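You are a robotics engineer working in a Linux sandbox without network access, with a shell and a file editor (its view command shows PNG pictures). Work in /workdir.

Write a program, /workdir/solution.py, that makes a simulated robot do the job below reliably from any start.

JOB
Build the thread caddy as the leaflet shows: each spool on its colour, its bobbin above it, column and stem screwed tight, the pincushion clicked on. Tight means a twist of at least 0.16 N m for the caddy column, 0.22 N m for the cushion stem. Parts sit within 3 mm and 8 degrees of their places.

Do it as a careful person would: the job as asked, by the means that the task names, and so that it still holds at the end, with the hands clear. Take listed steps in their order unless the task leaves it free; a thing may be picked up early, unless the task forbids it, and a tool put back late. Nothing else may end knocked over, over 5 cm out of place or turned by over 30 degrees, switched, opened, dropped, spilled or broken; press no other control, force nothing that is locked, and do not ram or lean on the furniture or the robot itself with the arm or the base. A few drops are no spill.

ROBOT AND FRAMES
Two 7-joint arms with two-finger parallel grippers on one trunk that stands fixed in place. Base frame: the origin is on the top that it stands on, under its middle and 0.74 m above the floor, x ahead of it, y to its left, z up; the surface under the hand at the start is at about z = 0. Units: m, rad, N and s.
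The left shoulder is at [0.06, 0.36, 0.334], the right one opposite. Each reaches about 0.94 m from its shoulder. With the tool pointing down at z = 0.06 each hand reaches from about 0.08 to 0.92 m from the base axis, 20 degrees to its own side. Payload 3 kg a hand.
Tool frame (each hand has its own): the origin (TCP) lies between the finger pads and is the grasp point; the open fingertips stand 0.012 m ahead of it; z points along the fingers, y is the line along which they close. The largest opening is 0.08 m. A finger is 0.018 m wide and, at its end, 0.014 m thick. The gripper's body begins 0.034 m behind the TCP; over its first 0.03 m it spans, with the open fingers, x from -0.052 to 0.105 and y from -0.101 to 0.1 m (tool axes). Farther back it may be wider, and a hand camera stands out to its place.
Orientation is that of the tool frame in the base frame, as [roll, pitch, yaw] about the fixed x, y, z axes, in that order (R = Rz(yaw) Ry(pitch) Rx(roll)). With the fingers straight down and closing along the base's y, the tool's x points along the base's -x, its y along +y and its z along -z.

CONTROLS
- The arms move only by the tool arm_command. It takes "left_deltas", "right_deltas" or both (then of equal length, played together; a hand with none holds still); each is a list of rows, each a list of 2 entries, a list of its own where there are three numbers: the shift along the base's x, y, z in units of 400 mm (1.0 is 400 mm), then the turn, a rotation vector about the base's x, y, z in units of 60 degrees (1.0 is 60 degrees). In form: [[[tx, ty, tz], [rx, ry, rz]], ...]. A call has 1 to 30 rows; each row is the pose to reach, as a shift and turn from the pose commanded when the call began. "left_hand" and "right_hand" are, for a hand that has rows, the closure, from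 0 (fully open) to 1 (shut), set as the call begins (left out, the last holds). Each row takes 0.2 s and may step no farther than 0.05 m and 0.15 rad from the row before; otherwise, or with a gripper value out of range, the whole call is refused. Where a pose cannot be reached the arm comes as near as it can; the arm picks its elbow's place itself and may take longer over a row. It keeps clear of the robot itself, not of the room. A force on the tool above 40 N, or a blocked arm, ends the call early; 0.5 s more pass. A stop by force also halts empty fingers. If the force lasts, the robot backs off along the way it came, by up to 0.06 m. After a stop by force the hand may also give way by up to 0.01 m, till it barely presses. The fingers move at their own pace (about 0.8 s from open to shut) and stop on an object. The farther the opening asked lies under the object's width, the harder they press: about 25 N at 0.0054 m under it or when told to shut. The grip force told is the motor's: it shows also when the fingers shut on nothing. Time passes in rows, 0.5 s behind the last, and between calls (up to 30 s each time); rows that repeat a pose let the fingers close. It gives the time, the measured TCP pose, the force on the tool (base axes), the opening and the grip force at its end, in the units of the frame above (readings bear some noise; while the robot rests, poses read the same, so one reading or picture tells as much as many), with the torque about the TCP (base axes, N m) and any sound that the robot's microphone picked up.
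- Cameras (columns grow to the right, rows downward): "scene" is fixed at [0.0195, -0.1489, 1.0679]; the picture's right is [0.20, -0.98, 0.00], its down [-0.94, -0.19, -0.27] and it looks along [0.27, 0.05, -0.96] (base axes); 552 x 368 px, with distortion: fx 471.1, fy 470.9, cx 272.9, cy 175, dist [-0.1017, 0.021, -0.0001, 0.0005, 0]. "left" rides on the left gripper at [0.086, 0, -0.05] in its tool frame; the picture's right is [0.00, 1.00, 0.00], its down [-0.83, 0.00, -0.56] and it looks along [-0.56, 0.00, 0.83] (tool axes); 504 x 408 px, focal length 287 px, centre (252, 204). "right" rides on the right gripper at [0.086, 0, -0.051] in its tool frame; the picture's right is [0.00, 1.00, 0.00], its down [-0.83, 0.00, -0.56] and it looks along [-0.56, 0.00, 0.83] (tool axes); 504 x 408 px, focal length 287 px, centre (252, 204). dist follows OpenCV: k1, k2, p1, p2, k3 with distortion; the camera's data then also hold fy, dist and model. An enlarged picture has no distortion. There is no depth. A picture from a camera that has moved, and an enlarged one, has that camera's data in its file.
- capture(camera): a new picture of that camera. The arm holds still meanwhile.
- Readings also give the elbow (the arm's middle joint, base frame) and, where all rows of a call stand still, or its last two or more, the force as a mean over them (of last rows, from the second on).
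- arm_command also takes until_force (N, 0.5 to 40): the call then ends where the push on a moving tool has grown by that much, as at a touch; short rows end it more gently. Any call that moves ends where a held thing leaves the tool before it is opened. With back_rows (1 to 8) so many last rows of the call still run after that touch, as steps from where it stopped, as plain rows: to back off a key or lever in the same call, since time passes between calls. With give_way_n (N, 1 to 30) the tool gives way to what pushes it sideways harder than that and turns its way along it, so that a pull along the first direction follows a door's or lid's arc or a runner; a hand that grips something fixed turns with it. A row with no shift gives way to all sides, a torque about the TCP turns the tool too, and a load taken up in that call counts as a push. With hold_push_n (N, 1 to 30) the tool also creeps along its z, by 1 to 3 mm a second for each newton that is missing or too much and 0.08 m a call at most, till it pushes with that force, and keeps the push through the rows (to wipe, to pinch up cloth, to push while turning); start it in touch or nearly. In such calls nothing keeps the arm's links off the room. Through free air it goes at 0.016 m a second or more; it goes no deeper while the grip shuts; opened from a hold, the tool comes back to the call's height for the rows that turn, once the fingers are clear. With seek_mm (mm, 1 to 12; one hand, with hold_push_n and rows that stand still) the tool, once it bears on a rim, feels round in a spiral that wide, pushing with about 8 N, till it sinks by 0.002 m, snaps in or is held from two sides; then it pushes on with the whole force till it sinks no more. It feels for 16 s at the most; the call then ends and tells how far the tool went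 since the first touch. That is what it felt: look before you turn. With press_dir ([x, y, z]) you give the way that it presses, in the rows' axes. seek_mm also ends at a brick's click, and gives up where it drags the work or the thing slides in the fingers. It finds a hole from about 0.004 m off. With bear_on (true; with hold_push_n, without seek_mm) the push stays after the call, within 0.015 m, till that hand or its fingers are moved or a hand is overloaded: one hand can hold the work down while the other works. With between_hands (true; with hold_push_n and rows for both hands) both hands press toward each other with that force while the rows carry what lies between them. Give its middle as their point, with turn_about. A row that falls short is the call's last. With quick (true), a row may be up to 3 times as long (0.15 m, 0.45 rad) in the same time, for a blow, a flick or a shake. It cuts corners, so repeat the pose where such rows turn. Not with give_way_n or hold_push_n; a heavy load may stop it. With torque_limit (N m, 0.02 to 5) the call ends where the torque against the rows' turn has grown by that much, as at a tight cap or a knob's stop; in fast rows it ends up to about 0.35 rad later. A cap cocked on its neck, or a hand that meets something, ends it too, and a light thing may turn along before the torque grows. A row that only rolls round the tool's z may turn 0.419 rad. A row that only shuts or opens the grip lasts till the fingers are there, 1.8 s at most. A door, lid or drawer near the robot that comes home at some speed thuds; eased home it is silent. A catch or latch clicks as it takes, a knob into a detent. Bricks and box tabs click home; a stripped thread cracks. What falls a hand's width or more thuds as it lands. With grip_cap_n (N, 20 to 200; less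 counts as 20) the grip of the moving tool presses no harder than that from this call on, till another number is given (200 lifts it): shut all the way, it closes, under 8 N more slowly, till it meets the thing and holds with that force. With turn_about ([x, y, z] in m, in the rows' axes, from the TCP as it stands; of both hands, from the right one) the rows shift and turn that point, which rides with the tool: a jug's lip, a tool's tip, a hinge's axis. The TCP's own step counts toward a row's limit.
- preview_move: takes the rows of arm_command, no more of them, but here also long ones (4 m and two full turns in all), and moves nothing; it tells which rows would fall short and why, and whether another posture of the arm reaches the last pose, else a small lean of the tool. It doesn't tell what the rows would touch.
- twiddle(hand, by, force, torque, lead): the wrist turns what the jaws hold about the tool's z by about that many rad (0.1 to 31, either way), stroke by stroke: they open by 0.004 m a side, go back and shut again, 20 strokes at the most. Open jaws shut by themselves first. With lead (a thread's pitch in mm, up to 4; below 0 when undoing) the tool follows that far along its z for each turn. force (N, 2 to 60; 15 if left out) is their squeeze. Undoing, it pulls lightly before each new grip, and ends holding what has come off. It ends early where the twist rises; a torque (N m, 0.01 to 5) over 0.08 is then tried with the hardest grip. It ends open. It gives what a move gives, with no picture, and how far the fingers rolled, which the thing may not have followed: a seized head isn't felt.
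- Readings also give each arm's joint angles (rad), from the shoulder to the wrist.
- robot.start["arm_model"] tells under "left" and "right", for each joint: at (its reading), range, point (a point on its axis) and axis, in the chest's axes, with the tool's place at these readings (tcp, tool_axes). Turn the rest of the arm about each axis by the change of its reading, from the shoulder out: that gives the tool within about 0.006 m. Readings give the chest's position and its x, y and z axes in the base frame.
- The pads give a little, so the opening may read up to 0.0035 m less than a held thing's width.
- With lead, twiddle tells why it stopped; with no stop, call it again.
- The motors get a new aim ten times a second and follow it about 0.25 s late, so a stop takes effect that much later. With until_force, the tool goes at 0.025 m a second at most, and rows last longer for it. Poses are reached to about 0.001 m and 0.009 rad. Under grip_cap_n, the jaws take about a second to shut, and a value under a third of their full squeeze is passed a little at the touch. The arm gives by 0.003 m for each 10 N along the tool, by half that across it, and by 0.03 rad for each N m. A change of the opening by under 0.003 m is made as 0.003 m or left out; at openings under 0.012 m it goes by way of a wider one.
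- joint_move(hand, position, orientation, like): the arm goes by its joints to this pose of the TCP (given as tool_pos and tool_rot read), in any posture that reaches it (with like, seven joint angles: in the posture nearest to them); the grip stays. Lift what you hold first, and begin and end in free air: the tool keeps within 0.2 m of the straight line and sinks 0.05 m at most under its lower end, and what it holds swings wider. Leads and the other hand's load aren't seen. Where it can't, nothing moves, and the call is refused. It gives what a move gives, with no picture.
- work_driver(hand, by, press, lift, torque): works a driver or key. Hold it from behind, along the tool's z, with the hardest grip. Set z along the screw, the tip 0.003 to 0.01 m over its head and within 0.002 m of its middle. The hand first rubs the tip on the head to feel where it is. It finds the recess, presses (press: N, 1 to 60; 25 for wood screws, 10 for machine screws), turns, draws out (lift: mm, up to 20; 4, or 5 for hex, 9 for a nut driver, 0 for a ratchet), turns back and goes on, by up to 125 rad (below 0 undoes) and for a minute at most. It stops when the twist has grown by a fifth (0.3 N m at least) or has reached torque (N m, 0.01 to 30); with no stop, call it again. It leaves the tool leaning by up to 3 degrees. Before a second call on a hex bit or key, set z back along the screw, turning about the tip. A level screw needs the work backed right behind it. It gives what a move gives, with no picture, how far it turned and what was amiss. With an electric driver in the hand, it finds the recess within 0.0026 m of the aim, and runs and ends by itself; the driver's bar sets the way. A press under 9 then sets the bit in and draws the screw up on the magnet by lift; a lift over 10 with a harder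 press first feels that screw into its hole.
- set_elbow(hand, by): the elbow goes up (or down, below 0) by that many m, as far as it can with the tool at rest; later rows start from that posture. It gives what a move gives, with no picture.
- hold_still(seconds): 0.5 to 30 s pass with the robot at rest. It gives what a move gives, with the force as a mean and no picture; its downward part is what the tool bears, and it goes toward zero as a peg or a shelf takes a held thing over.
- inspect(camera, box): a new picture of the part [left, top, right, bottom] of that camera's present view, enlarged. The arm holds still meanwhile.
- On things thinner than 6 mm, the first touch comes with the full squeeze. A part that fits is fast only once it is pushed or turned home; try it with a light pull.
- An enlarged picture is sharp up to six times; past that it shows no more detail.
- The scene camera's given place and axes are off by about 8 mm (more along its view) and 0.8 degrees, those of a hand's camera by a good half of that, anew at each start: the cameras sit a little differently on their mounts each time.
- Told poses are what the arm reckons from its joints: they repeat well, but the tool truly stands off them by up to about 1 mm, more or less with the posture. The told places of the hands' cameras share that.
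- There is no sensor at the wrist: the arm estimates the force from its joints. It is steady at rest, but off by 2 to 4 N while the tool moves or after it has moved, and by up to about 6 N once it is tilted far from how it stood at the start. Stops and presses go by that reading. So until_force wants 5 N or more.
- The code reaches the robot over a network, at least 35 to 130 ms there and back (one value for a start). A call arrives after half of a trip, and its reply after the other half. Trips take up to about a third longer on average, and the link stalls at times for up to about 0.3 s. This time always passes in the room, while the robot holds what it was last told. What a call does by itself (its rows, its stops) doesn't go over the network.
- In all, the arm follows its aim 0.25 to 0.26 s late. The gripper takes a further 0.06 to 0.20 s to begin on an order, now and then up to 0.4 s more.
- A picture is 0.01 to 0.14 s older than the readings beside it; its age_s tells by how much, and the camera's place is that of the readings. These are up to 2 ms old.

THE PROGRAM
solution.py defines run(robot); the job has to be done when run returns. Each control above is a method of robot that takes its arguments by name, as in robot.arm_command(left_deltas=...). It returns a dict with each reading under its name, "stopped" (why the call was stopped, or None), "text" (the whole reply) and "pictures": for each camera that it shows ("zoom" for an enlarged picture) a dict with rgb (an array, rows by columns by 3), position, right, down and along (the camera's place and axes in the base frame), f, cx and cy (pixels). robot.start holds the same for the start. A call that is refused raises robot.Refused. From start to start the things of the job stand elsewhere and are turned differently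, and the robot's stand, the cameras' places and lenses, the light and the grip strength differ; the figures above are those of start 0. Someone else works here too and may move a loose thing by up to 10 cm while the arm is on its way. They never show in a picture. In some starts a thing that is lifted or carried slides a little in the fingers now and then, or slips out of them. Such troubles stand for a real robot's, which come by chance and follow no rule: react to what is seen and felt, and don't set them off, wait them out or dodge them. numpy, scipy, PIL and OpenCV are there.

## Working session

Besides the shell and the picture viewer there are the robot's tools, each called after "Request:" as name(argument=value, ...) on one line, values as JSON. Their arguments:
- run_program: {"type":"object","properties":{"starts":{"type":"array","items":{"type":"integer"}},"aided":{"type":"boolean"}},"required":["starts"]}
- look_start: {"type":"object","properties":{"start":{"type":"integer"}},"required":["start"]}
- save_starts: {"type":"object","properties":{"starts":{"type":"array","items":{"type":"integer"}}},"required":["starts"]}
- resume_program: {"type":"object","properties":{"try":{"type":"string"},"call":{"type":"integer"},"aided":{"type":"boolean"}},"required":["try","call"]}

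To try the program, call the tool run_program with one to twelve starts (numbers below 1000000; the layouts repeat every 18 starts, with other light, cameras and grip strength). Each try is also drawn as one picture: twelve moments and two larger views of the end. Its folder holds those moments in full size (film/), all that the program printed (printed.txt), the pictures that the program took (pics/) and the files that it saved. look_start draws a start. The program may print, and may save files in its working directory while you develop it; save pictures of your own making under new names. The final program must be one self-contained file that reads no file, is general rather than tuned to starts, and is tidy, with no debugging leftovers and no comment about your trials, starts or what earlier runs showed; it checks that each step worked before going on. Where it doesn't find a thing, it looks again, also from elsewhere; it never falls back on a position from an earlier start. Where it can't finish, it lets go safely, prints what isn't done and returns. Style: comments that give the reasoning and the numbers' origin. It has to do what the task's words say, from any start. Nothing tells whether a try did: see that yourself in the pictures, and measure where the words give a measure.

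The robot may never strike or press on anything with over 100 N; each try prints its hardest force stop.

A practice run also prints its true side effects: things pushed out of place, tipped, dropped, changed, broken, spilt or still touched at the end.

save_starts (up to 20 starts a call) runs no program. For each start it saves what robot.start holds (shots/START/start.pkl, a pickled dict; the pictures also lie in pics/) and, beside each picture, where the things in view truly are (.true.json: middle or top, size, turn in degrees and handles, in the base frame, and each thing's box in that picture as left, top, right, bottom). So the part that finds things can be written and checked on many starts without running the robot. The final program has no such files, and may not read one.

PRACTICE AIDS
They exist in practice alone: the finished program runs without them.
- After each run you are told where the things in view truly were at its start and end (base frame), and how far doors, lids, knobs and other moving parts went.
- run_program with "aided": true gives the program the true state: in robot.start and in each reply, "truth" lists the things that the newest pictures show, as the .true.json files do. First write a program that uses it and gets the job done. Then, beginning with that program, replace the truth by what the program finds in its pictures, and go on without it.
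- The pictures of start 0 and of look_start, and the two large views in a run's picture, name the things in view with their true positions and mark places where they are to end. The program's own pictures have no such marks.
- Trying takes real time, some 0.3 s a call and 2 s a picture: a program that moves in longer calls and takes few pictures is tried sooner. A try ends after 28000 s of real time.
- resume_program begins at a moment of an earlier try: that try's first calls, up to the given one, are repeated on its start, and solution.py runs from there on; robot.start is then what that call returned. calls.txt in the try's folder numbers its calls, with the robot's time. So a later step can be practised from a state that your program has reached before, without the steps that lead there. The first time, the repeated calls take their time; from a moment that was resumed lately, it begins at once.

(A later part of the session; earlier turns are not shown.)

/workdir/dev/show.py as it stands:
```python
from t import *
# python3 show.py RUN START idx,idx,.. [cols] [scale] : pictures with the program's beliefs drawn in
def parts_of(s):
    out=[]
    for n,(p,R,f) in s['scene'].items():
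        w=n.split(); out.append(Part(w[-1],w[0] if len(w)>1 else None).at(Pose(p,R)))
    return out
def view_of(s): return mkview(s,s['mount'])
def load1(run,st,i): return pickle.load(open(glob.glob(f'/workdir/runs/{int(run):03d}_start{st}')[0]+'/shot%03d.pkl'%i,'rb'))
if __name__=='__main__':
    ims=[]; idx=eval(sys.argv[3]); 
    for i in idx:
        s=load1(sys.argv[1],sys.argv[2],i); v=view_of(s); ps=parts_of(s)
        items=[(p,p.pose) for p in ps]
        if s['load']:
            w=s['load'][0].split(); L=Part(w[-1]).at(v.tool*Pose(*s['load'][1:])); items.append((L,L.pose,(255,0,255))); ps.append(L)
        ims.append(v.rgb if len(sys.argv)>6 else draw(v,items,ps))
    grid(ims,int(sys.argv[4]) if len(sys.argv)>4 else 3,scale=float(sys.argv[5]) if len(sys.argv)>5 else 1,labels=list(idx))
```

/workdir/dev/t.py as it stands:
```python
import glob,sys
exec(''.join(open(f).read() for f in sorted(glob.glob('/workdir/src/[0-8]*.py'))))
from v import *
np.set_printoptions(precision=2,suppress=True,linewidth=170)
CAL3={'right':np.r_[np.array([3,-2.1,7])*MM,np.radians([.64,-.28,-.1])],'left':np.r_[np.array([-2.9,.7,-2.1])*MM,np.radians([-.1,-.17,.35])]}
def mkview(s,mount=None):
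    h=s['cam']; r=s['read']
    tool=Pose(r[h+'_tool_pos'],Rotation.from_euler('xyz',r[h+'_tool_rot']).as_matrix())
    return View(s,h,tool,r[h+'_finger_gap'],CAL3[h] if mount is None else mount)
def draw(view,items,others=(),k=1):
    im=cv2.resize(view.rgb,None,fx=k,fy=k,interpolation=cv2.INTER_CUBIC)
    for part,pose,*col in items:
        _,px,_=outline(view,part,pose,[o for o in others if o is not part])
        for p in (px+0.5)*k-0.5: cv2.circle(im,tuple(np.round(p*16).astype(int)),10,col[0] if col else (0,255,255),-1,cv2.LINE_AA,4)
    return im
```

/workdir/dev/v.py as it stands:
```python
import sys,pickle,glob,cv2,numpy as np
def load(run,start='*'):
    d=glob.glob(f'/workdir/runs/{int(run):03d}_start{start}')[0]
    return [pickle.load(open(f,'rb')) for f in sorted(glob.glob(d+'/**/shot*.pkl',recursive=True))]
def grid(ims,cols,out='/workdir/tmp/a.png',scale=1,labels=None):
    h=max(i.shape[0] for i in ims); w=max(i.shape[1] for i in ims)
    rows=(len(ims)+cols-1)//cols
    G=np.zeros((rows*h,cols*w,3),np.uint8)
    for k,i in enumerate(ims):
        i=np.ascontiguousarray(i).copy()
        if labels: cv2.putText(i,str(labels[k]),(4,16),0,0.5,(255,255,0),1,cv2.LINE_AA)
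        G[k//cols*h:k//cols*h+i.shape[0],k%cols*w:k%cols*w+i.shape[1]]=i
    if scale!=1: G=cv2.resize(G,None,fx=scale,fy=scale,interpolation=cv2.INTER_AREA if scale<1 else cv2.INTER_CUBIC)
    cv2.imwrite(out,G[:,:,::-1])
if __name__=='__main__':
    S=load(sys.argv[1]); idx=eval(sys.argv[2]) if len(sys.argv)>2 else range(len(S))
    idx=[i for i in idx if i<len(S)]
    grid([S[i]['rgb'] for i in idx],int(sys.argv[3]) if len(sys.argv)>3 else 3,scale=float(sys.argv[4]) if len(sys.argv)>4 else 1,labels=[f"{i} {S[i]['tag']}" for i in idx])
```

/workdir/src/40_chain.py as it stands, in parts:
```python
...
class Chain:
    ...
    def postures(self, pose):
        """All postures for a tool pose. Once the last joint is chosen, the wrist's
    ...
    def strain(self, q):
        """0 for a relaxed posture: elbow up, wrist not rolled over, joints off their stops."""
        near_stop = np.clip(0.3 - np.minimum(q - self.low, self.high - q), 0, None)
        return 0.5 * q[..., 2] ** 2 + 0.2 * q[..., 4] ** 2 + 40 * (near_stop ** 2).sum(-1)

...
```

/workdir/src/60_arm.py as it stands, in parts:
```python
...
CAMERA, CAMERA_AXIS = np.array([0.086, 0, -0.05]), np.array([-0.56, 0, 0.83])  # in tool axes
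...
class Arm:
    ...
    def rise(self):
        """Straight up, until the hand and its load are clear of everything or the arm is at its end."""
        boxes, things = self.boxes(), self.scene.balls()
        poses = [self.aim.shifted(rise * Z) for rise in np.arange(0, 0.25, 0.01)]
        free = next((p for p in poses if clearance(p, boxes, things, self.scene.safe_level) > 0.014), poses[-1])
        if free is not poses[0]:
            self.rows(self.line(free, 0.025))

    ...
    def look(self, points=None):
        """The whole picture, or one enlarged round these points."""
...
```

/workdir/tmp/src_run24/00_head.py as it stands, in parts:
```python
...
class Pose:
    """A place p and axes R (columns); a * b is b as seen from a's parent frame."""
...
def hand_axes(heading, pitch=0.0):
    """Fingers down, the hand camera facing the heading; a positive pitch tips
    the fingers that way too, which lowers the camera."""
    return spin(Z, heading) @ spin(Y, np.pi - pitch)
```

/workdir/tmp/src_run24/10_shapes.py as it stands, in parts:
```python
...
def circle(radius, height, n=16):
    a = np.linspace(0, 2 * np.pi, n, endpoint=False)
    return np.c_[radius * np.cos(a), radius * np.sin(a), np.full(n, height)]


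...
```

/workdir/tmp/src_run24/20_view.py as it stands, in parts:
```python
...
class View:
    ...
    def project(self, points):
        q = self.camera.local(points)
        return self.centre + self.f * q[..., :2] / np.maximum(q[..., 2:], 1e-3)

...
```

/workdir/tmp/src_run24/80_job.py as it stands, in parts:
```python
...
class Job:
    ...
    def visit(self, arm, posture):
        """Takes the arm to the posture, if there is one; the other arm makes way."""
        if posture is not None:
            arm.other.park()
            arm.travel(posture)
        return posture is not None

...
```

View /workdir/tmp/a.png

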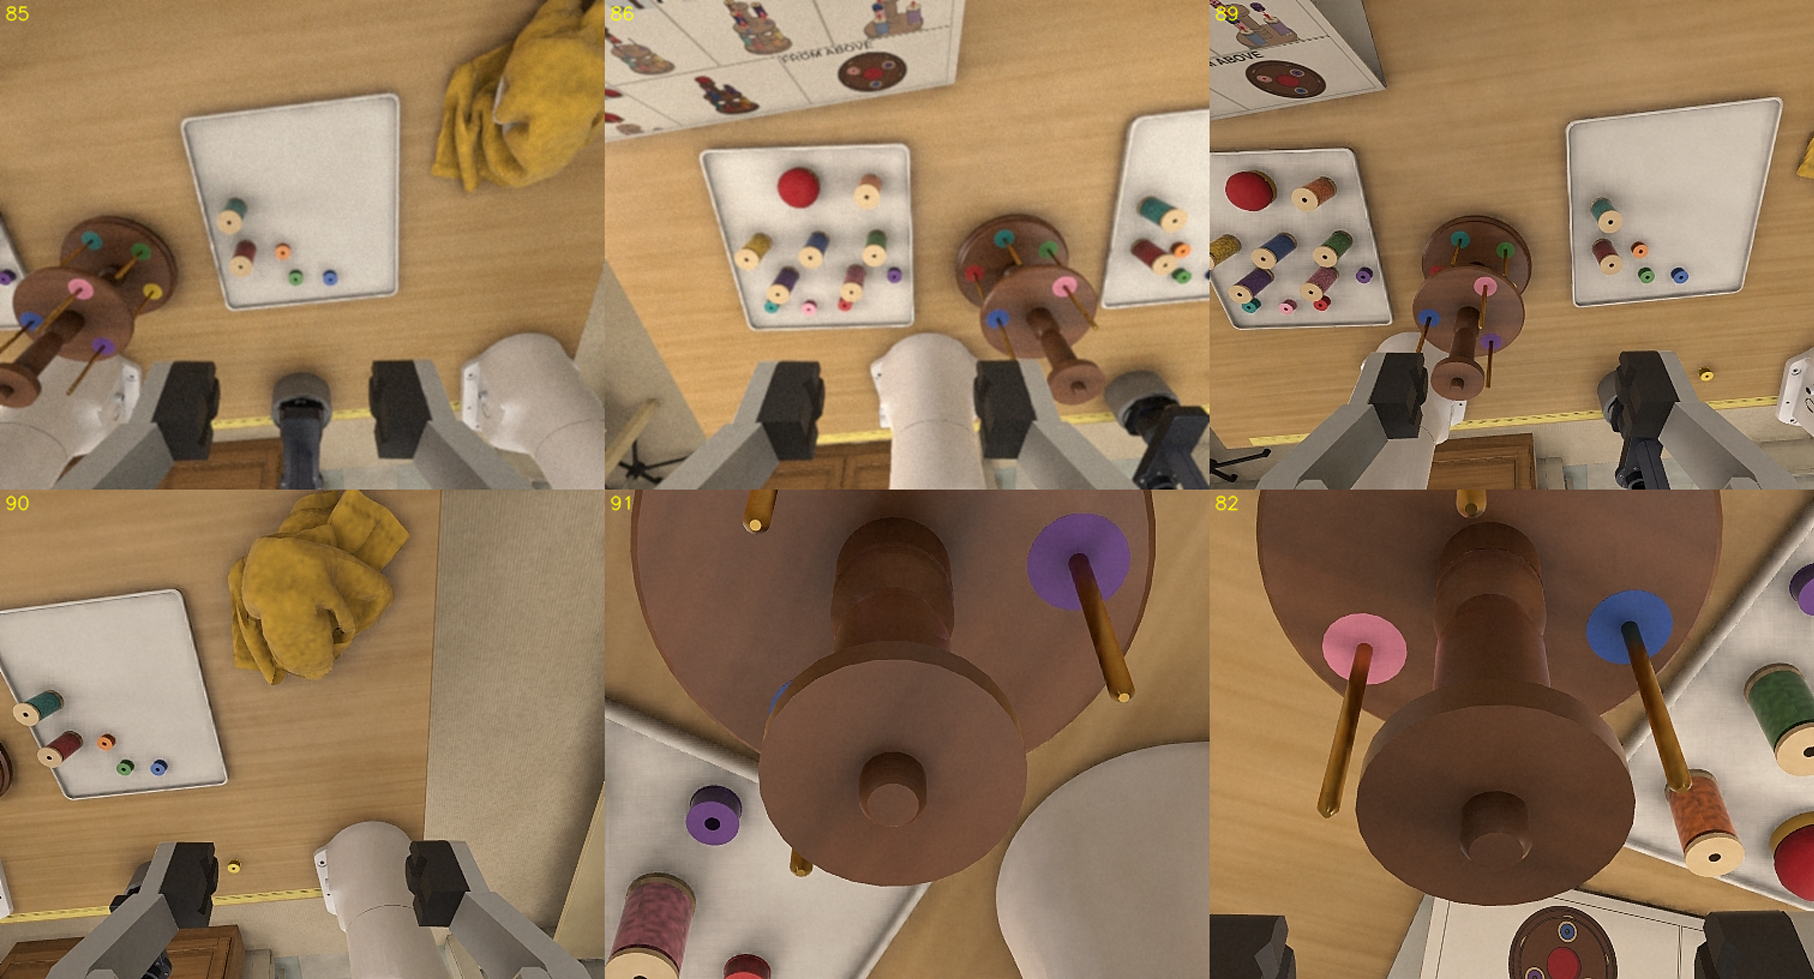

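```bash
cd /workdir/dev; cat > g1.py <<'E'
from show import *
import json
ims=[]
for i in (83,84,88,87):
    s=load1(25,22,i); v=view_of(s); im=cv2.resize(v.rgb,None,fx=1.7,fy=1.7,interpolation=cv2.INTER_CUBIC)
    for x in np.arange(0.4,1.3,.1):
        for y in np.arange(-.8,1.1,.1):
            p=v.project(np.array([x,y,0]))*1.7
            if abs(p).max()<2000: cv2.circle(im,tuple(p.astype(int)),2,(0,0,255),-1); 
            if abs(p).max()<2000 and round(y*10)%4==0: cv2.putText(im,f'{x:.1f},{y:.1f}',tuple(p.astype(int)),0,.35,(0,0,255))
    p=v.project(np.array([.786,.439,.281]))*1.7; cv2.circle(im,tuple(p.astype(int)),6,(255,0,0),2)
    ims.append(im)
grid(ims,2)
E
python3 g1.py
```

```text
(no output)
```

View /workdir/tmp/a.png

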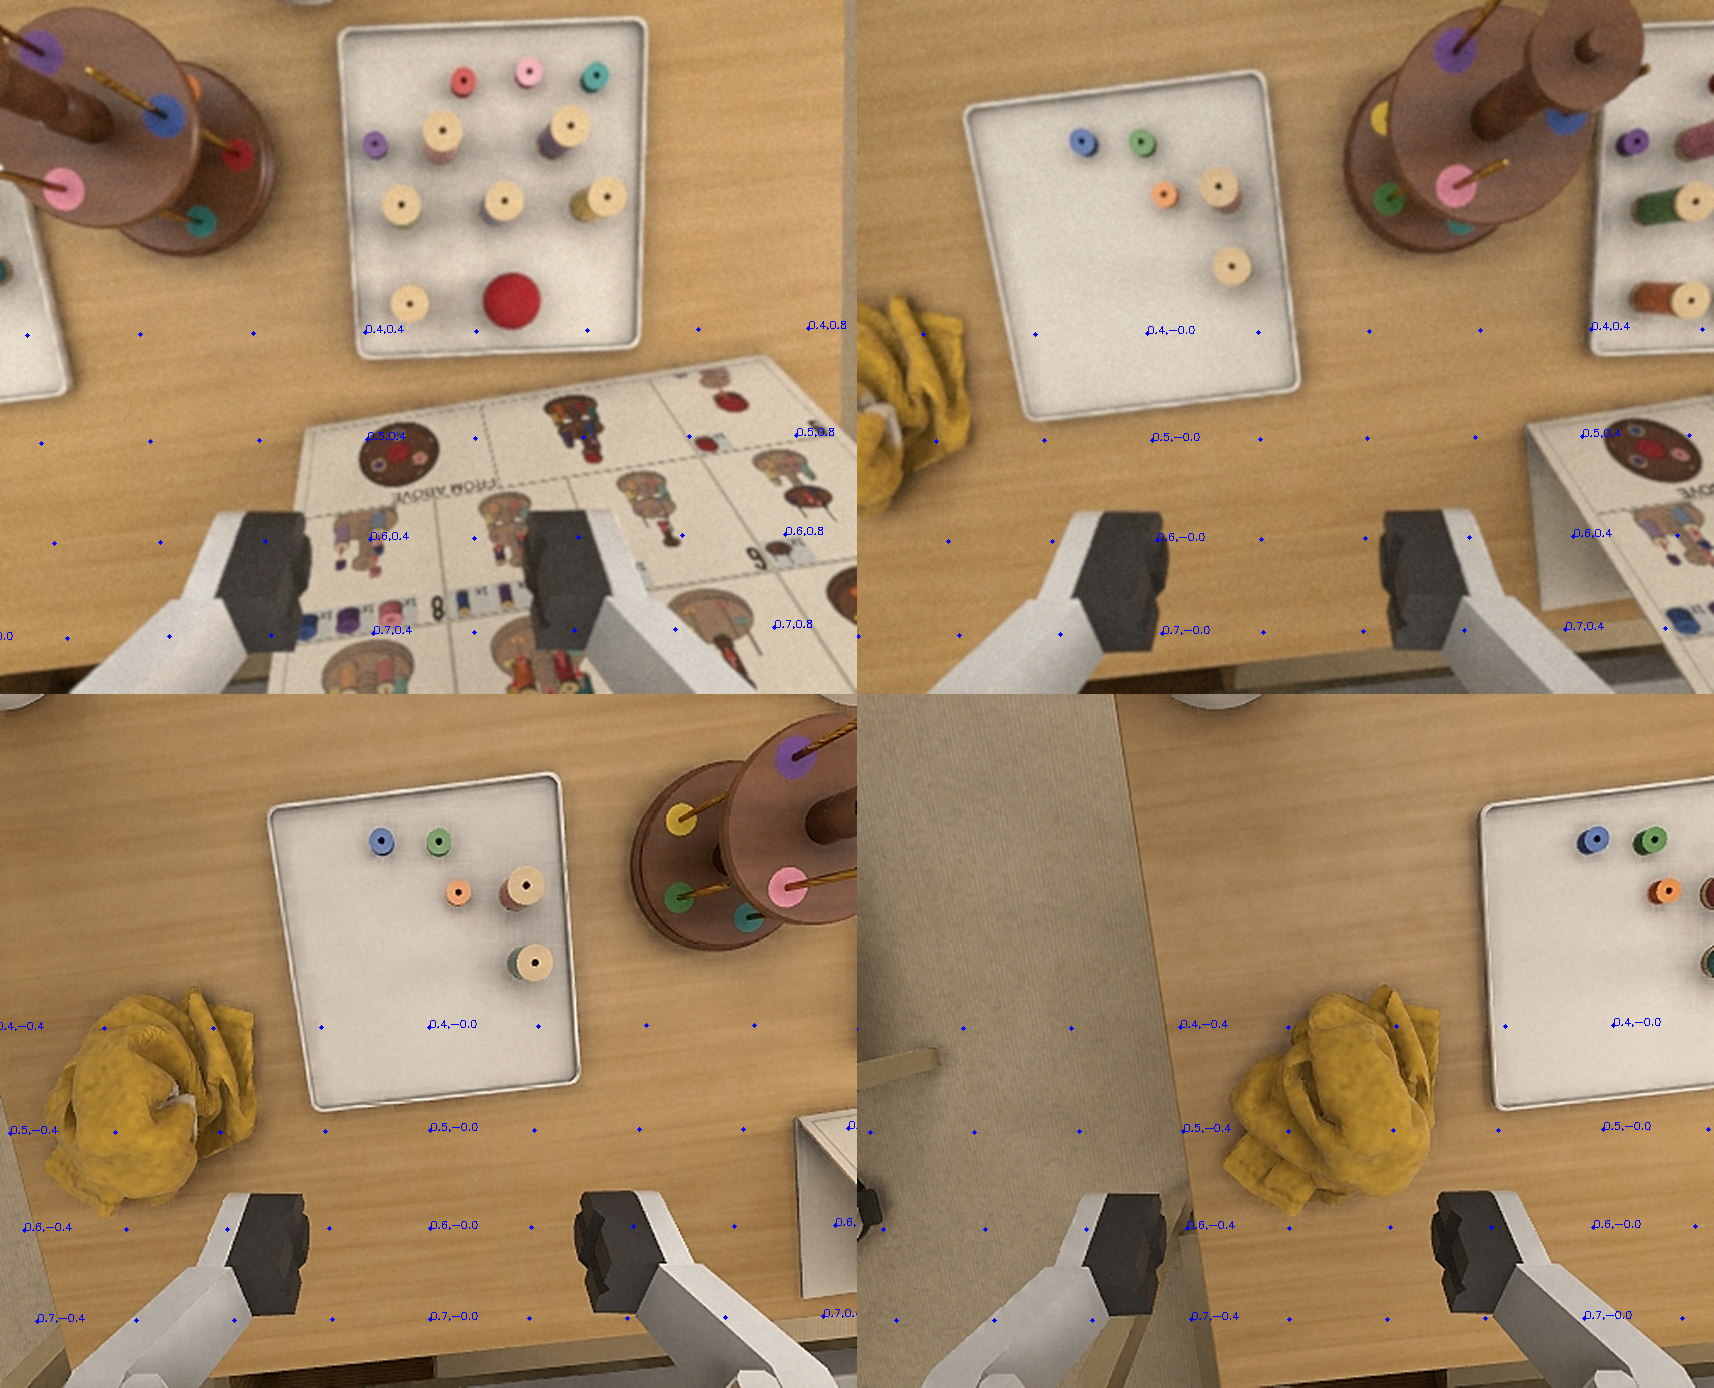

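```bash
cd /workdir; cat > dev/e16.py <<'E'


def run(robot):
    job=Job(robot); L,R=job.arms
    for arm in job.arms: arm.rise()
    for arm,spots in ((L,(((0.42,0.55,0.50),np.pi+0.2,-0.6),((0.45,0.15,0.50),np.pi+0.4,-0.6),((0.40,0.60,0.50),np.pi+1.3,-0.6),((0.15,0.75,0.50),np.pi+1.3,-0.6))),
                      (R,(((0.45,-0.1,0.50),np.pi,-0.6),((0.42,-0.5,0.50),np.pi,-0.6),((0.40,-0.6,0.50),np.pi-1.3,-0.6),((0.15,-0.75,0.50),np.pi-1.5,-0.6)))):
        for place,heading,pitch in spots:
            q=arm.chain.postures(Pose(place,hand_axes(heading+np.pi,-pitch)))
            if not len(q): print('none',place); continue
            try:
                job.visit(arm,q[arm.chain.strain(q).argmin()]); arm.look()
            except Setback as e: print(place,e)
E
python3 - <<'E'
import sys; sys.path.insert(0,'/workdir/dev')
from t import *
R=hand_axes(0,0.6); print(R@CAMERA_AXIS, R[:,2]); R=hand_axes(np.pi,-0.6); print(R@CAMERA_AXIS, R[:,2])
E
```

```text
[ 0.93  0.   -0.37] [ 0.56  0.   -0.83]
[ 0.01 -0.   -1.  ] [ 0.56 -0.   -0.83]
```

```bash
cd /workdir && wc -l src/*.py
```

```text
  143 src/00_head.py
  202 src/10_shapes.py
  176 src/20_view.py
  155 src/30_find.py
  131 src/40_chain.py
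  145 src/50_scene.py
  272 src/60_arm.py
  308 src/70_plan.py
  125 src/75_look.py
  344 src/80_job.py
 2001 total
Roundabout (random-tree) route planner added; trace updated; dev/m1.py replays close looks, dev/r1.py restore(run,st,shot) restores a state.
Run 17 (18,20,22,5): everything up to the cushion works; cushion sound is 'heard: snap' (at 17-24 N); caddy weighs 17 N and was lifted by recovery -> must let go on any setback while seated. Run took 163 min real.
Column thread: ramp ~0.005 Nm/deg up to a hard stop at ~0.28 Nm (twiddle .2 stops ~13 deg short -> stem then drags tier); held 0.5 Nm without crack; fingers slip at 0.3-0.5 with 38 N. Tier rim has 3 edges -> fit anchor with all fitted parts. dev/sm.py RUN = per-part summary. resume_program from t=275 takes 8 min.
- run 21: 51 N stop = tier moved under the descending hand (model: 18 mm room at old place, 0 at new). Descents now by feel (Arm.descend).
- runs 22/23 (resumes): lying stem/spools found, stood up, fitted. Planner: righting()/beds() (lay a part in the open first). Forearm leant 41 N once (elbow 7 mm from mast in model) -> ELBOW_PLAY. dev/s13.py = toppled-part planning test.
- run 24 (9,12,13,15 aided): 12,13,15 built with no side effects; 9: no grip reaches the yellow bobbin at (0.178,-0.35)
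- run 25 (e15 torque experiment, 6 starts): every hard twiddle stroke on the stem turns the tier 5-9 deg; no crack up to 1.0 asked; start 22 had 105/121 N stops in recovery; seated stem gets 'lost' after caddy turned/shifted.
```

```bash
cd /workdir && cat src/00_head.py src/10_shapes.py
```

```text
"""Builds the thread caddy in the leaflet's order: column, five spools, their
bobbins, tier, stem, three spools, their bobbins, pincushion.

All parts are turned shapes, so one tool measures them all: the edges of a
part's model are fitted to an enlarged picture of a hand camera. A held part and
the pin that it goes on are measured by the same camera from the same place, so
the errors of the camera's mount and of the arm's reckoning cancel.
"""
import copy
import itertools
from contextlib import contextmanager, suppress
from dataclasses import dataclass, replace

import cv2
import numpy as np
from scipy.optimize import least_squares, linear_sum_assignment
from scipy.spatial.distance import cdist
from scipy.spatial.transform import Rotation

MM = 0.001
X, Y, Z = np.eye(3)
CORNERS = np.array(list(itertools.product((0, 1), repeat=3)))
HANDS = ("left", "right")


class Setback(Exception):
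    """A step did not work out; the table is looked over and the step planned anew."""


class Detour(Setback):
    """A setback that disturbed nothing, so that planning anew is enough."""


# ---------------------------------------------------------------- geometry

def spin(axis, angle):
    """Rotation matrix about a unit axis; one for each angle if given many."""
    k = np.array([[0, -axis[2], axis[1]], [axis[2], 0, -axis[0]], [-axis[1], axis[0], 0]])
    a = np.asarray(angle, float)[..., None, None]
    return np.eye(3) + np.sin(a) * k + (1 - np.cos(a)) * (k @ k)


def turn(vector):
    return Rotation.from_rotvec(vector).as_matrix()


def rotvec(matrix):
    return Rotation.from_matrix(matrix).as_rotvec()


def apply(matrix, vector):
    return (matrix @ np.asarray(vector)[..., None])[..., 0]


def flip(matrix):
    return np.swapaxes(matrix, -1, -2)


def dot(a, b):
    return np.einsum("...i,...i->...", a, b)


def norm(v):
    return np.sqrt(dot(v, v))


def unit(v):
    return v / np.maximum(norm(v), 1e-12)[..., None]


def wrap(angle):
    return (angle + np.pi) % (2 * np.pi) - np.pi


def bearing(v):
    return np.arctan2(v[1], v[0])


def toward(angle):
    return np.array([np.cos(angle), np.sin(angle), 0.0])


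def at_height(point, z):
    return np.array([point[0], point[1], z])


def shortest_turn(a, b):
    """The least rotation that takes unit vector a to unit vector b."""
    axis = np.cross(a, b)
    if norm(axis) < 1e-9:
        axis = np.cross(a, X if abs(a[0]) < 0.9 else Y)
    return spin(unit(axis), np.arccos(np.clip(a @ b, -1, 1)))


class Pose:
    """A place p and axes R (columns); a * b is b as seen from a's parent frame."""

    def __init__(self, p, R=None):
        self.p = np.array(p, float)
        self.R = np.eye(3) if R is None else np.array(R, float)

    def __mul__(self, other):
        return Pose(self.p + self.R @ other.p, self.R @ other.R)

    def __call__(self, points):
        return np.asarray(points) @ self.R.T + self.p

    def inverse(self):
        return Pose(-self.R.T @ self.p, self.R.T)

    def local(self, points):
        return (np.asarray(points) - self.p) @ self.R

    def shifted(self, by):
        return Pose(self.p + by, self.R)

    def nudged(self, six):
        """Shifted and turned about its own origin, in the parent's axes."""
        return Pose(self.p + six[:3], turn(six[3:]) @ self.R)

    def way_to(self, other):
        """The shift and turn that nudge it into the other pose."""
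        return np.r_[other.p - self.p, rotvec(other.R @ self.R.T)]

    @property
    def axis(self):
        return self.R[:, 2]

    @property
    def lean(self):
        return np.arccos(np.clip(self.R[2, 2], -1, 1))

    @property
    def lies(self):
        return abs(self.R[2, 2]) < 0.9


def hand_axes(heading, pitch=0.0):
    """Fingers down, the hand camera facing the heading; a positive pitch tips
    the fingers that way too, which lowers the camera."""
    return spin(Z, heading) @ spin(Y, np.pi - pitch)


# ---------------------------------------------------------------- the parts

class Solid:
    """A turned piece. The profile is (radius, height) in mm from the bottom up;
    rings are its sharp edges and colour borders; `at` is its axis in the part."""

    def __init__(self, profile, rings=(), at=(0, 0, 0)):
        self.r, self.h = np.array(profile, float).T * MM
        self.at = np.array(at, float)
        # Other corners of the profile show only where they form the outline.
        closed = np.array([(0, profile[0][1]), *profile, (0, profile[-1][1])], float)
        faces = np.diff(closed, axis=0)[:, ::-1] * [1, -1]
        self.circles = [(np.array(ring) * MM, None) for ring in rings] + [
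            (np.array(corner) * MM, faces[i:i + 2]) for i, corner in enumerate(profile) if i and corner not in rings]

    def moved(self, to):
        twin = copy.copy(self)
        twin.at = to
        return twin

    def edges(self, eye, step):
        """Points and tangents of its rings and of its outline as seen from eye."""
        eye = eye - self.at
        points, tangents = [], []
        for (r, h), faces in self.circles:
            a = np.linspace(0, 2 * np.pi, max(12, int(2 * np.pi * r / step)), endpoint=False)
            if faces is not None:
                facing = faces @ np.array([eye[0] * np.cos(a) + eye[1] * np.sin(a) - r, eye[2] - h + 0 * a])
                a = a[facing[0] * facing[1] < 0]
            points.append(np.c_[r * np.cos(a), r * np.sin(a), h + 0 * a])
            tangents.append(np.c_[-np.sin(a), np.cos(a), 0 * a])
        for r0, h0, r1, h1 in zip(self.r, self.h, self.r[1:], self.h[1:]):
            if h1 - h0 < 2 * MM:
                continue
            # A cone's outline lies where its normal is square to the line of sight.
            cosine = (r0 + (r1 - r0) / (h1 - h0) * (eye[2] - h0)) / max(norm(eye[:2]), 1e-6)
            if abs(cosine) < 1:
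                n = max(1, int(np.hypot(h1 - h0, r1 - r0) / step))
                for a in bearing(eye) + np.arccos(cosine) * np.array([-1, 1]):
                    line = (r1 - r0) * toward(a) + (h1 - h0) * Z
                    points.append(r0 * toward(a) + h0 * Z + np.outer((np.arange(n) + 0.5) / n, line))
                    tangents.append(np.tile(unit(line), (n, 1)))
        return np.vstack(points) + self.at, np.vstack(tangents)

    def hides(self, points, eye, grow):
        """Which points it covers from eye. A line of sight can enter it only
        next to a profile height or where it passes closest to the axis."""
        points = points - self.at
        ray = eye - self.at - points
        rise = np.where(np.abs(ray[:, 2:]) < 1e-6, 1e-6, ray[:, 2:])
        levels = np.r_[self.h - 0.2 * MM, self.h + 0.2 * MM]
        closest = -dot(points[:, :2], ray[:, :2]) / np.maximum(dot(ray[:, :2], ray[:, :2]), 1e-12)
        t = np.clip(np.c_[(levels - points[:, 2:]) / rise, closest], 0.002, 1)
        q = points[:, None] + t[..., None] * ray[:, None]
        inside = norm(q[..., :2]) < np.interp(q[..., 2], self.h, self.r) + grow
        return np.any(inside & (q[..., 2] > self.h[0] + 0.1 * MM) & (q[..., 2] < self.h[-1] - 0.1 * MM), 1)

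    def skin(self, step):
        """Points all over its surface."""
        r, h = np.r_[0, self.r, 0], np.r_[self.h[0], self.h, self.h[-1]]
        profile = np.vstack([np.linspace(a, b, int(norm(b - a) / step) + 1, endpoint=False)
                             for a, b in zip(np.c_[r, h], np.c_[r, h][1:])])
        return np.vstack([circle(r, h, int(2 * np.pi * r / step) + 1) for r, h in profile]) + self.at


class Rim:
    """A tray's rim, 270 by 250 mm, 12 mm high and 4 mm wide."""
    half, h = np.array([0.135, 0.125]), np.array([0.0, 0.012])
    r = half

    def sides(self, step, inset, end):
        points, tangents = [], []
        for axis, sign in itertools.product((0, 1), (-1, 1)):
            along = np.arange(end - self.half[1 - axis], self.half[1 - axis] - end, step)
            points.append(np.outer(along, np.eye(3)[1 - axis]) + sign * (self.half[axis] - inset) * np.eye(3)[axis])
            tangents.append(np.tile(np.eye(3)[1 - axis], (len(along), 1)))
        return np.vstack(points) + self.h[1] * Z, np.vstack(tangents)

    def edges(self, eye, step):
        return self.sides(step, 0, 0.015)

    def hides(self, points, eye, grow):
        return np.zeros(len(points), bool)

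    def skin(self, step):
        """3 mm lower than it is, for the fingertips may rest on it to take a bobbin out of a corner."""
        return np.vstack([self.sides(step, inset, 0)[0] for inset in (0, 4 * MM)]) - 3 * MM * Z


def circle(radius, height, n=16):
    a = np.linspace(0, 2 * np.pi, n, endpoint=False)
    return np.c_[radius * np.cos(a), radius * np.sin(a), np.full(n, height)]


def peg(at):
    return Solid([(2.5, 0), (2.5, 66), (1.3, 68)], [(12.5, 0)], at)


def peg_circle(colours, radius, z):
    """The pegs go round anticlockwise in this order, the first at the part's -x."""
    return {c: radius * toward(np.pi + 2 * np.pi * i / len(colours)) + z * Z for i, c in enumerate(colours)}


# Sizes were measured by triangulation with calibrated hand cameras. The order
# of the colours is the leaflet's, and so is blue above red.
BASE_TOP, COLUMN_TOP, TIER_TOP, HUB_TOP, CAP_TOP = 0.022, 0.088, 0.010, 0.026, 0.078
PEG_LENGTH, SPOOL_LENGTH = 0.068, 0.050
LOWER = peg_circle(("red", "orange", "yellow", "green", "teal"), 0.053, BASE_TOP)
UPPER = peg_circle(("blue", "purple", "pink"), 0.045, TIER_TOP)
COLOURS = (*LOWER, *UPPER)

SHAPES = {
    "spool": [Solid([(14.5, 0), (14.5, 3), (12.5, 5), (14, 6), (14, 44), (12.5, 45), (14.5, 47), (14.5, 50)],
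                    [(3, 0), (14.5, 0), (14.5, 3), (14, 6), (14, 44), (14.5, 47), (14.5, 50), (3, 50)])],
    "bobbin": [Solid([(10.25, 0), (10.25, 1), (9.7, 1), (9.7, 10.7), (10.25, 10.7), (10.25, 11.7)],
                     [(3, 0), (10.25, 0), (10.25, 1), (10.25, 10.7), (10.25, 11.7), (3, 11.7)])],
    "column": [Solid([(15.5, 0), (15.5, 9), (11.7, 16), (13.4, 30), (13.4, 52), (11.7, 74), (15.2, 80),
                      (15.2, 88), (3.9, 88), (3.9, 120), (2.6, 122)],
                     [(15.5, 0), (15.2, 80), (15.2, 88), (3.9, 88), (2.6, 122)])],
    "stem": [Solid([(14, 0), (14, 9), (10.5, 15), (12.3, 26), (12.3, 55), (10.7, 63), (24, 72), (24, 78),
                    (6, 78), (6, 84), (4.2, 86)], [(14, 0), (24, 72), (24, 78), (6, 78), (4.2, 86)])],
    "cushion": [Solid([(23, 0), (23, 9), (24.7, 16), (23.6, 23), (18.5, 30), (11.5, 33), (1, 34)],
                      [(23, 0), (23, 9)])],
    "tier": [Solid([(64, 0), (64, 8), (62, 10), (14, 10), (14, 26)], [(64, 0), (64, 8), (14, 26), (4.25, 26)]),
             *map(peg, UPPER.values())],
    "base": [Solid([(78, 0), (78, 12), (74, 15), (74, 20), (72, 22), (4, 22), (4, 30), (2.8, 31)],
                   [(78, 12), (74, 15), (72, 22), (2.8, 31)]), *map(peg, LOWER.values())],
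    "tray": [Rim()],
}
# The height (mm) of the outline by which each is known from above.
FACES = {"spool": 50, "bobbin": 11.7, "column": 88, "stem": 78, "cushion": 16, "tier": 9, "base": 21, "tray": 12}
# Red, green and blue as the hand cameras see each colour, the strongest scaled to 1.
TINTS = {"red": (1, .40, .38), "orange": (1, .60, .34), "yellow": (1, .83, .35), "green": (.70, 1, .58),
         "teal": (.52, 1, .94), "blue": (.55, .67, 1), "purple": (.88, .60, 1), "pink": (1, .66, .70)}


class Part:
    """A thing on the table. It belongs at `seat` on its anchor, over a pin that
    stands `pin` high above that seat."""

    def __init__(self, kind, colour=None, anchor=None, seat=None, pin=None):
        self.kind, self.colour, self.anchor, self.seat, self.pin = kind, colour, anchor, seat, pin
        self.name = f"{colour} {kind}" if colour else kind
        self.solids = SHAPES[kind]
        self.radius, self.length = self.solids[0].r.max(), self.solids[0].h[-1]
        self.face, self.middle = FACES[kind] * MM, self.length / 2 * Z
        self.skin = np.vstack([s.skin(5 * MM) for s in self.solids])
        self.pose = None  # middle of its underside, z along its axis; None while lost or held
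        self.fitted = False

    @property
    def home(self):
        return self.anchor.pose * Pose(self.seat)

    @property
    def on_pin(self):
        return self.pose is not None and self.anchor.fitted and self.apart(self.pose, self.home) < 7 * MM

    @property
    def keyed(self):
        """Whether a turn about its own axis shows: it has pegs."""
        return len(self.solids) > 1

    def rests_on(self, piece):
        return self is piece or (self.anchor is not None and self.anchor.rests_on(piece))

    def apart(self, a, b):
        """How far apart two of its poses are."""
        points = self.skin if self.keyed else np.outer((0, self.length), Z)
        return norm(a(points) - b(points)).max()

    def at(self, pose):
        twin = copy.copy(self)
        twin.pose = pose
        return twin

    def hides(self, points, eye, pose, grow):
        points, eye = pose.local(points), pose.local(eye)
        return np.any([s.hides(points, eye, grow) for s in self.solids], 0)

    def covers(self, point):
        """Whether the point lies over or under it."""
        ends = self.pose(np.outer(np.linspace(0, self.length, 9), Z))
        return norm((ends - point)[:, :2]).min() < self.radius

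    def edges(self, pose, eye, step):
        """Its visible edge points and their tangents, in its own axes."""
        points, tangents = map(np.vstack, zip(*[s.edges(pose.local(eye), step) for s in self.solids]))
        seen = ~self.hides(pose(points), eye, pose, -0.15 * MM)
        return points[seen], tangents[seen]


def finger_boxes(gap):
    """The two fingers as boxes (low and high corner) in tool axes: pad, then the wider shank."""
    boxes = []
    for y0, y1, z0, z1, x in ((0, 0.015, -0.008, 0.012, 0.009), (0.008, 0.027, -0.04, -0.007, 0.011)):
        for side in (-1, 1):
            low, high = sorted((side * (gap / 2 + y0), side * (gap / 2 + y1)))
            boxes.append(((-x, low, z0), (x, high, z1)))
    return np.array(boxes)
```

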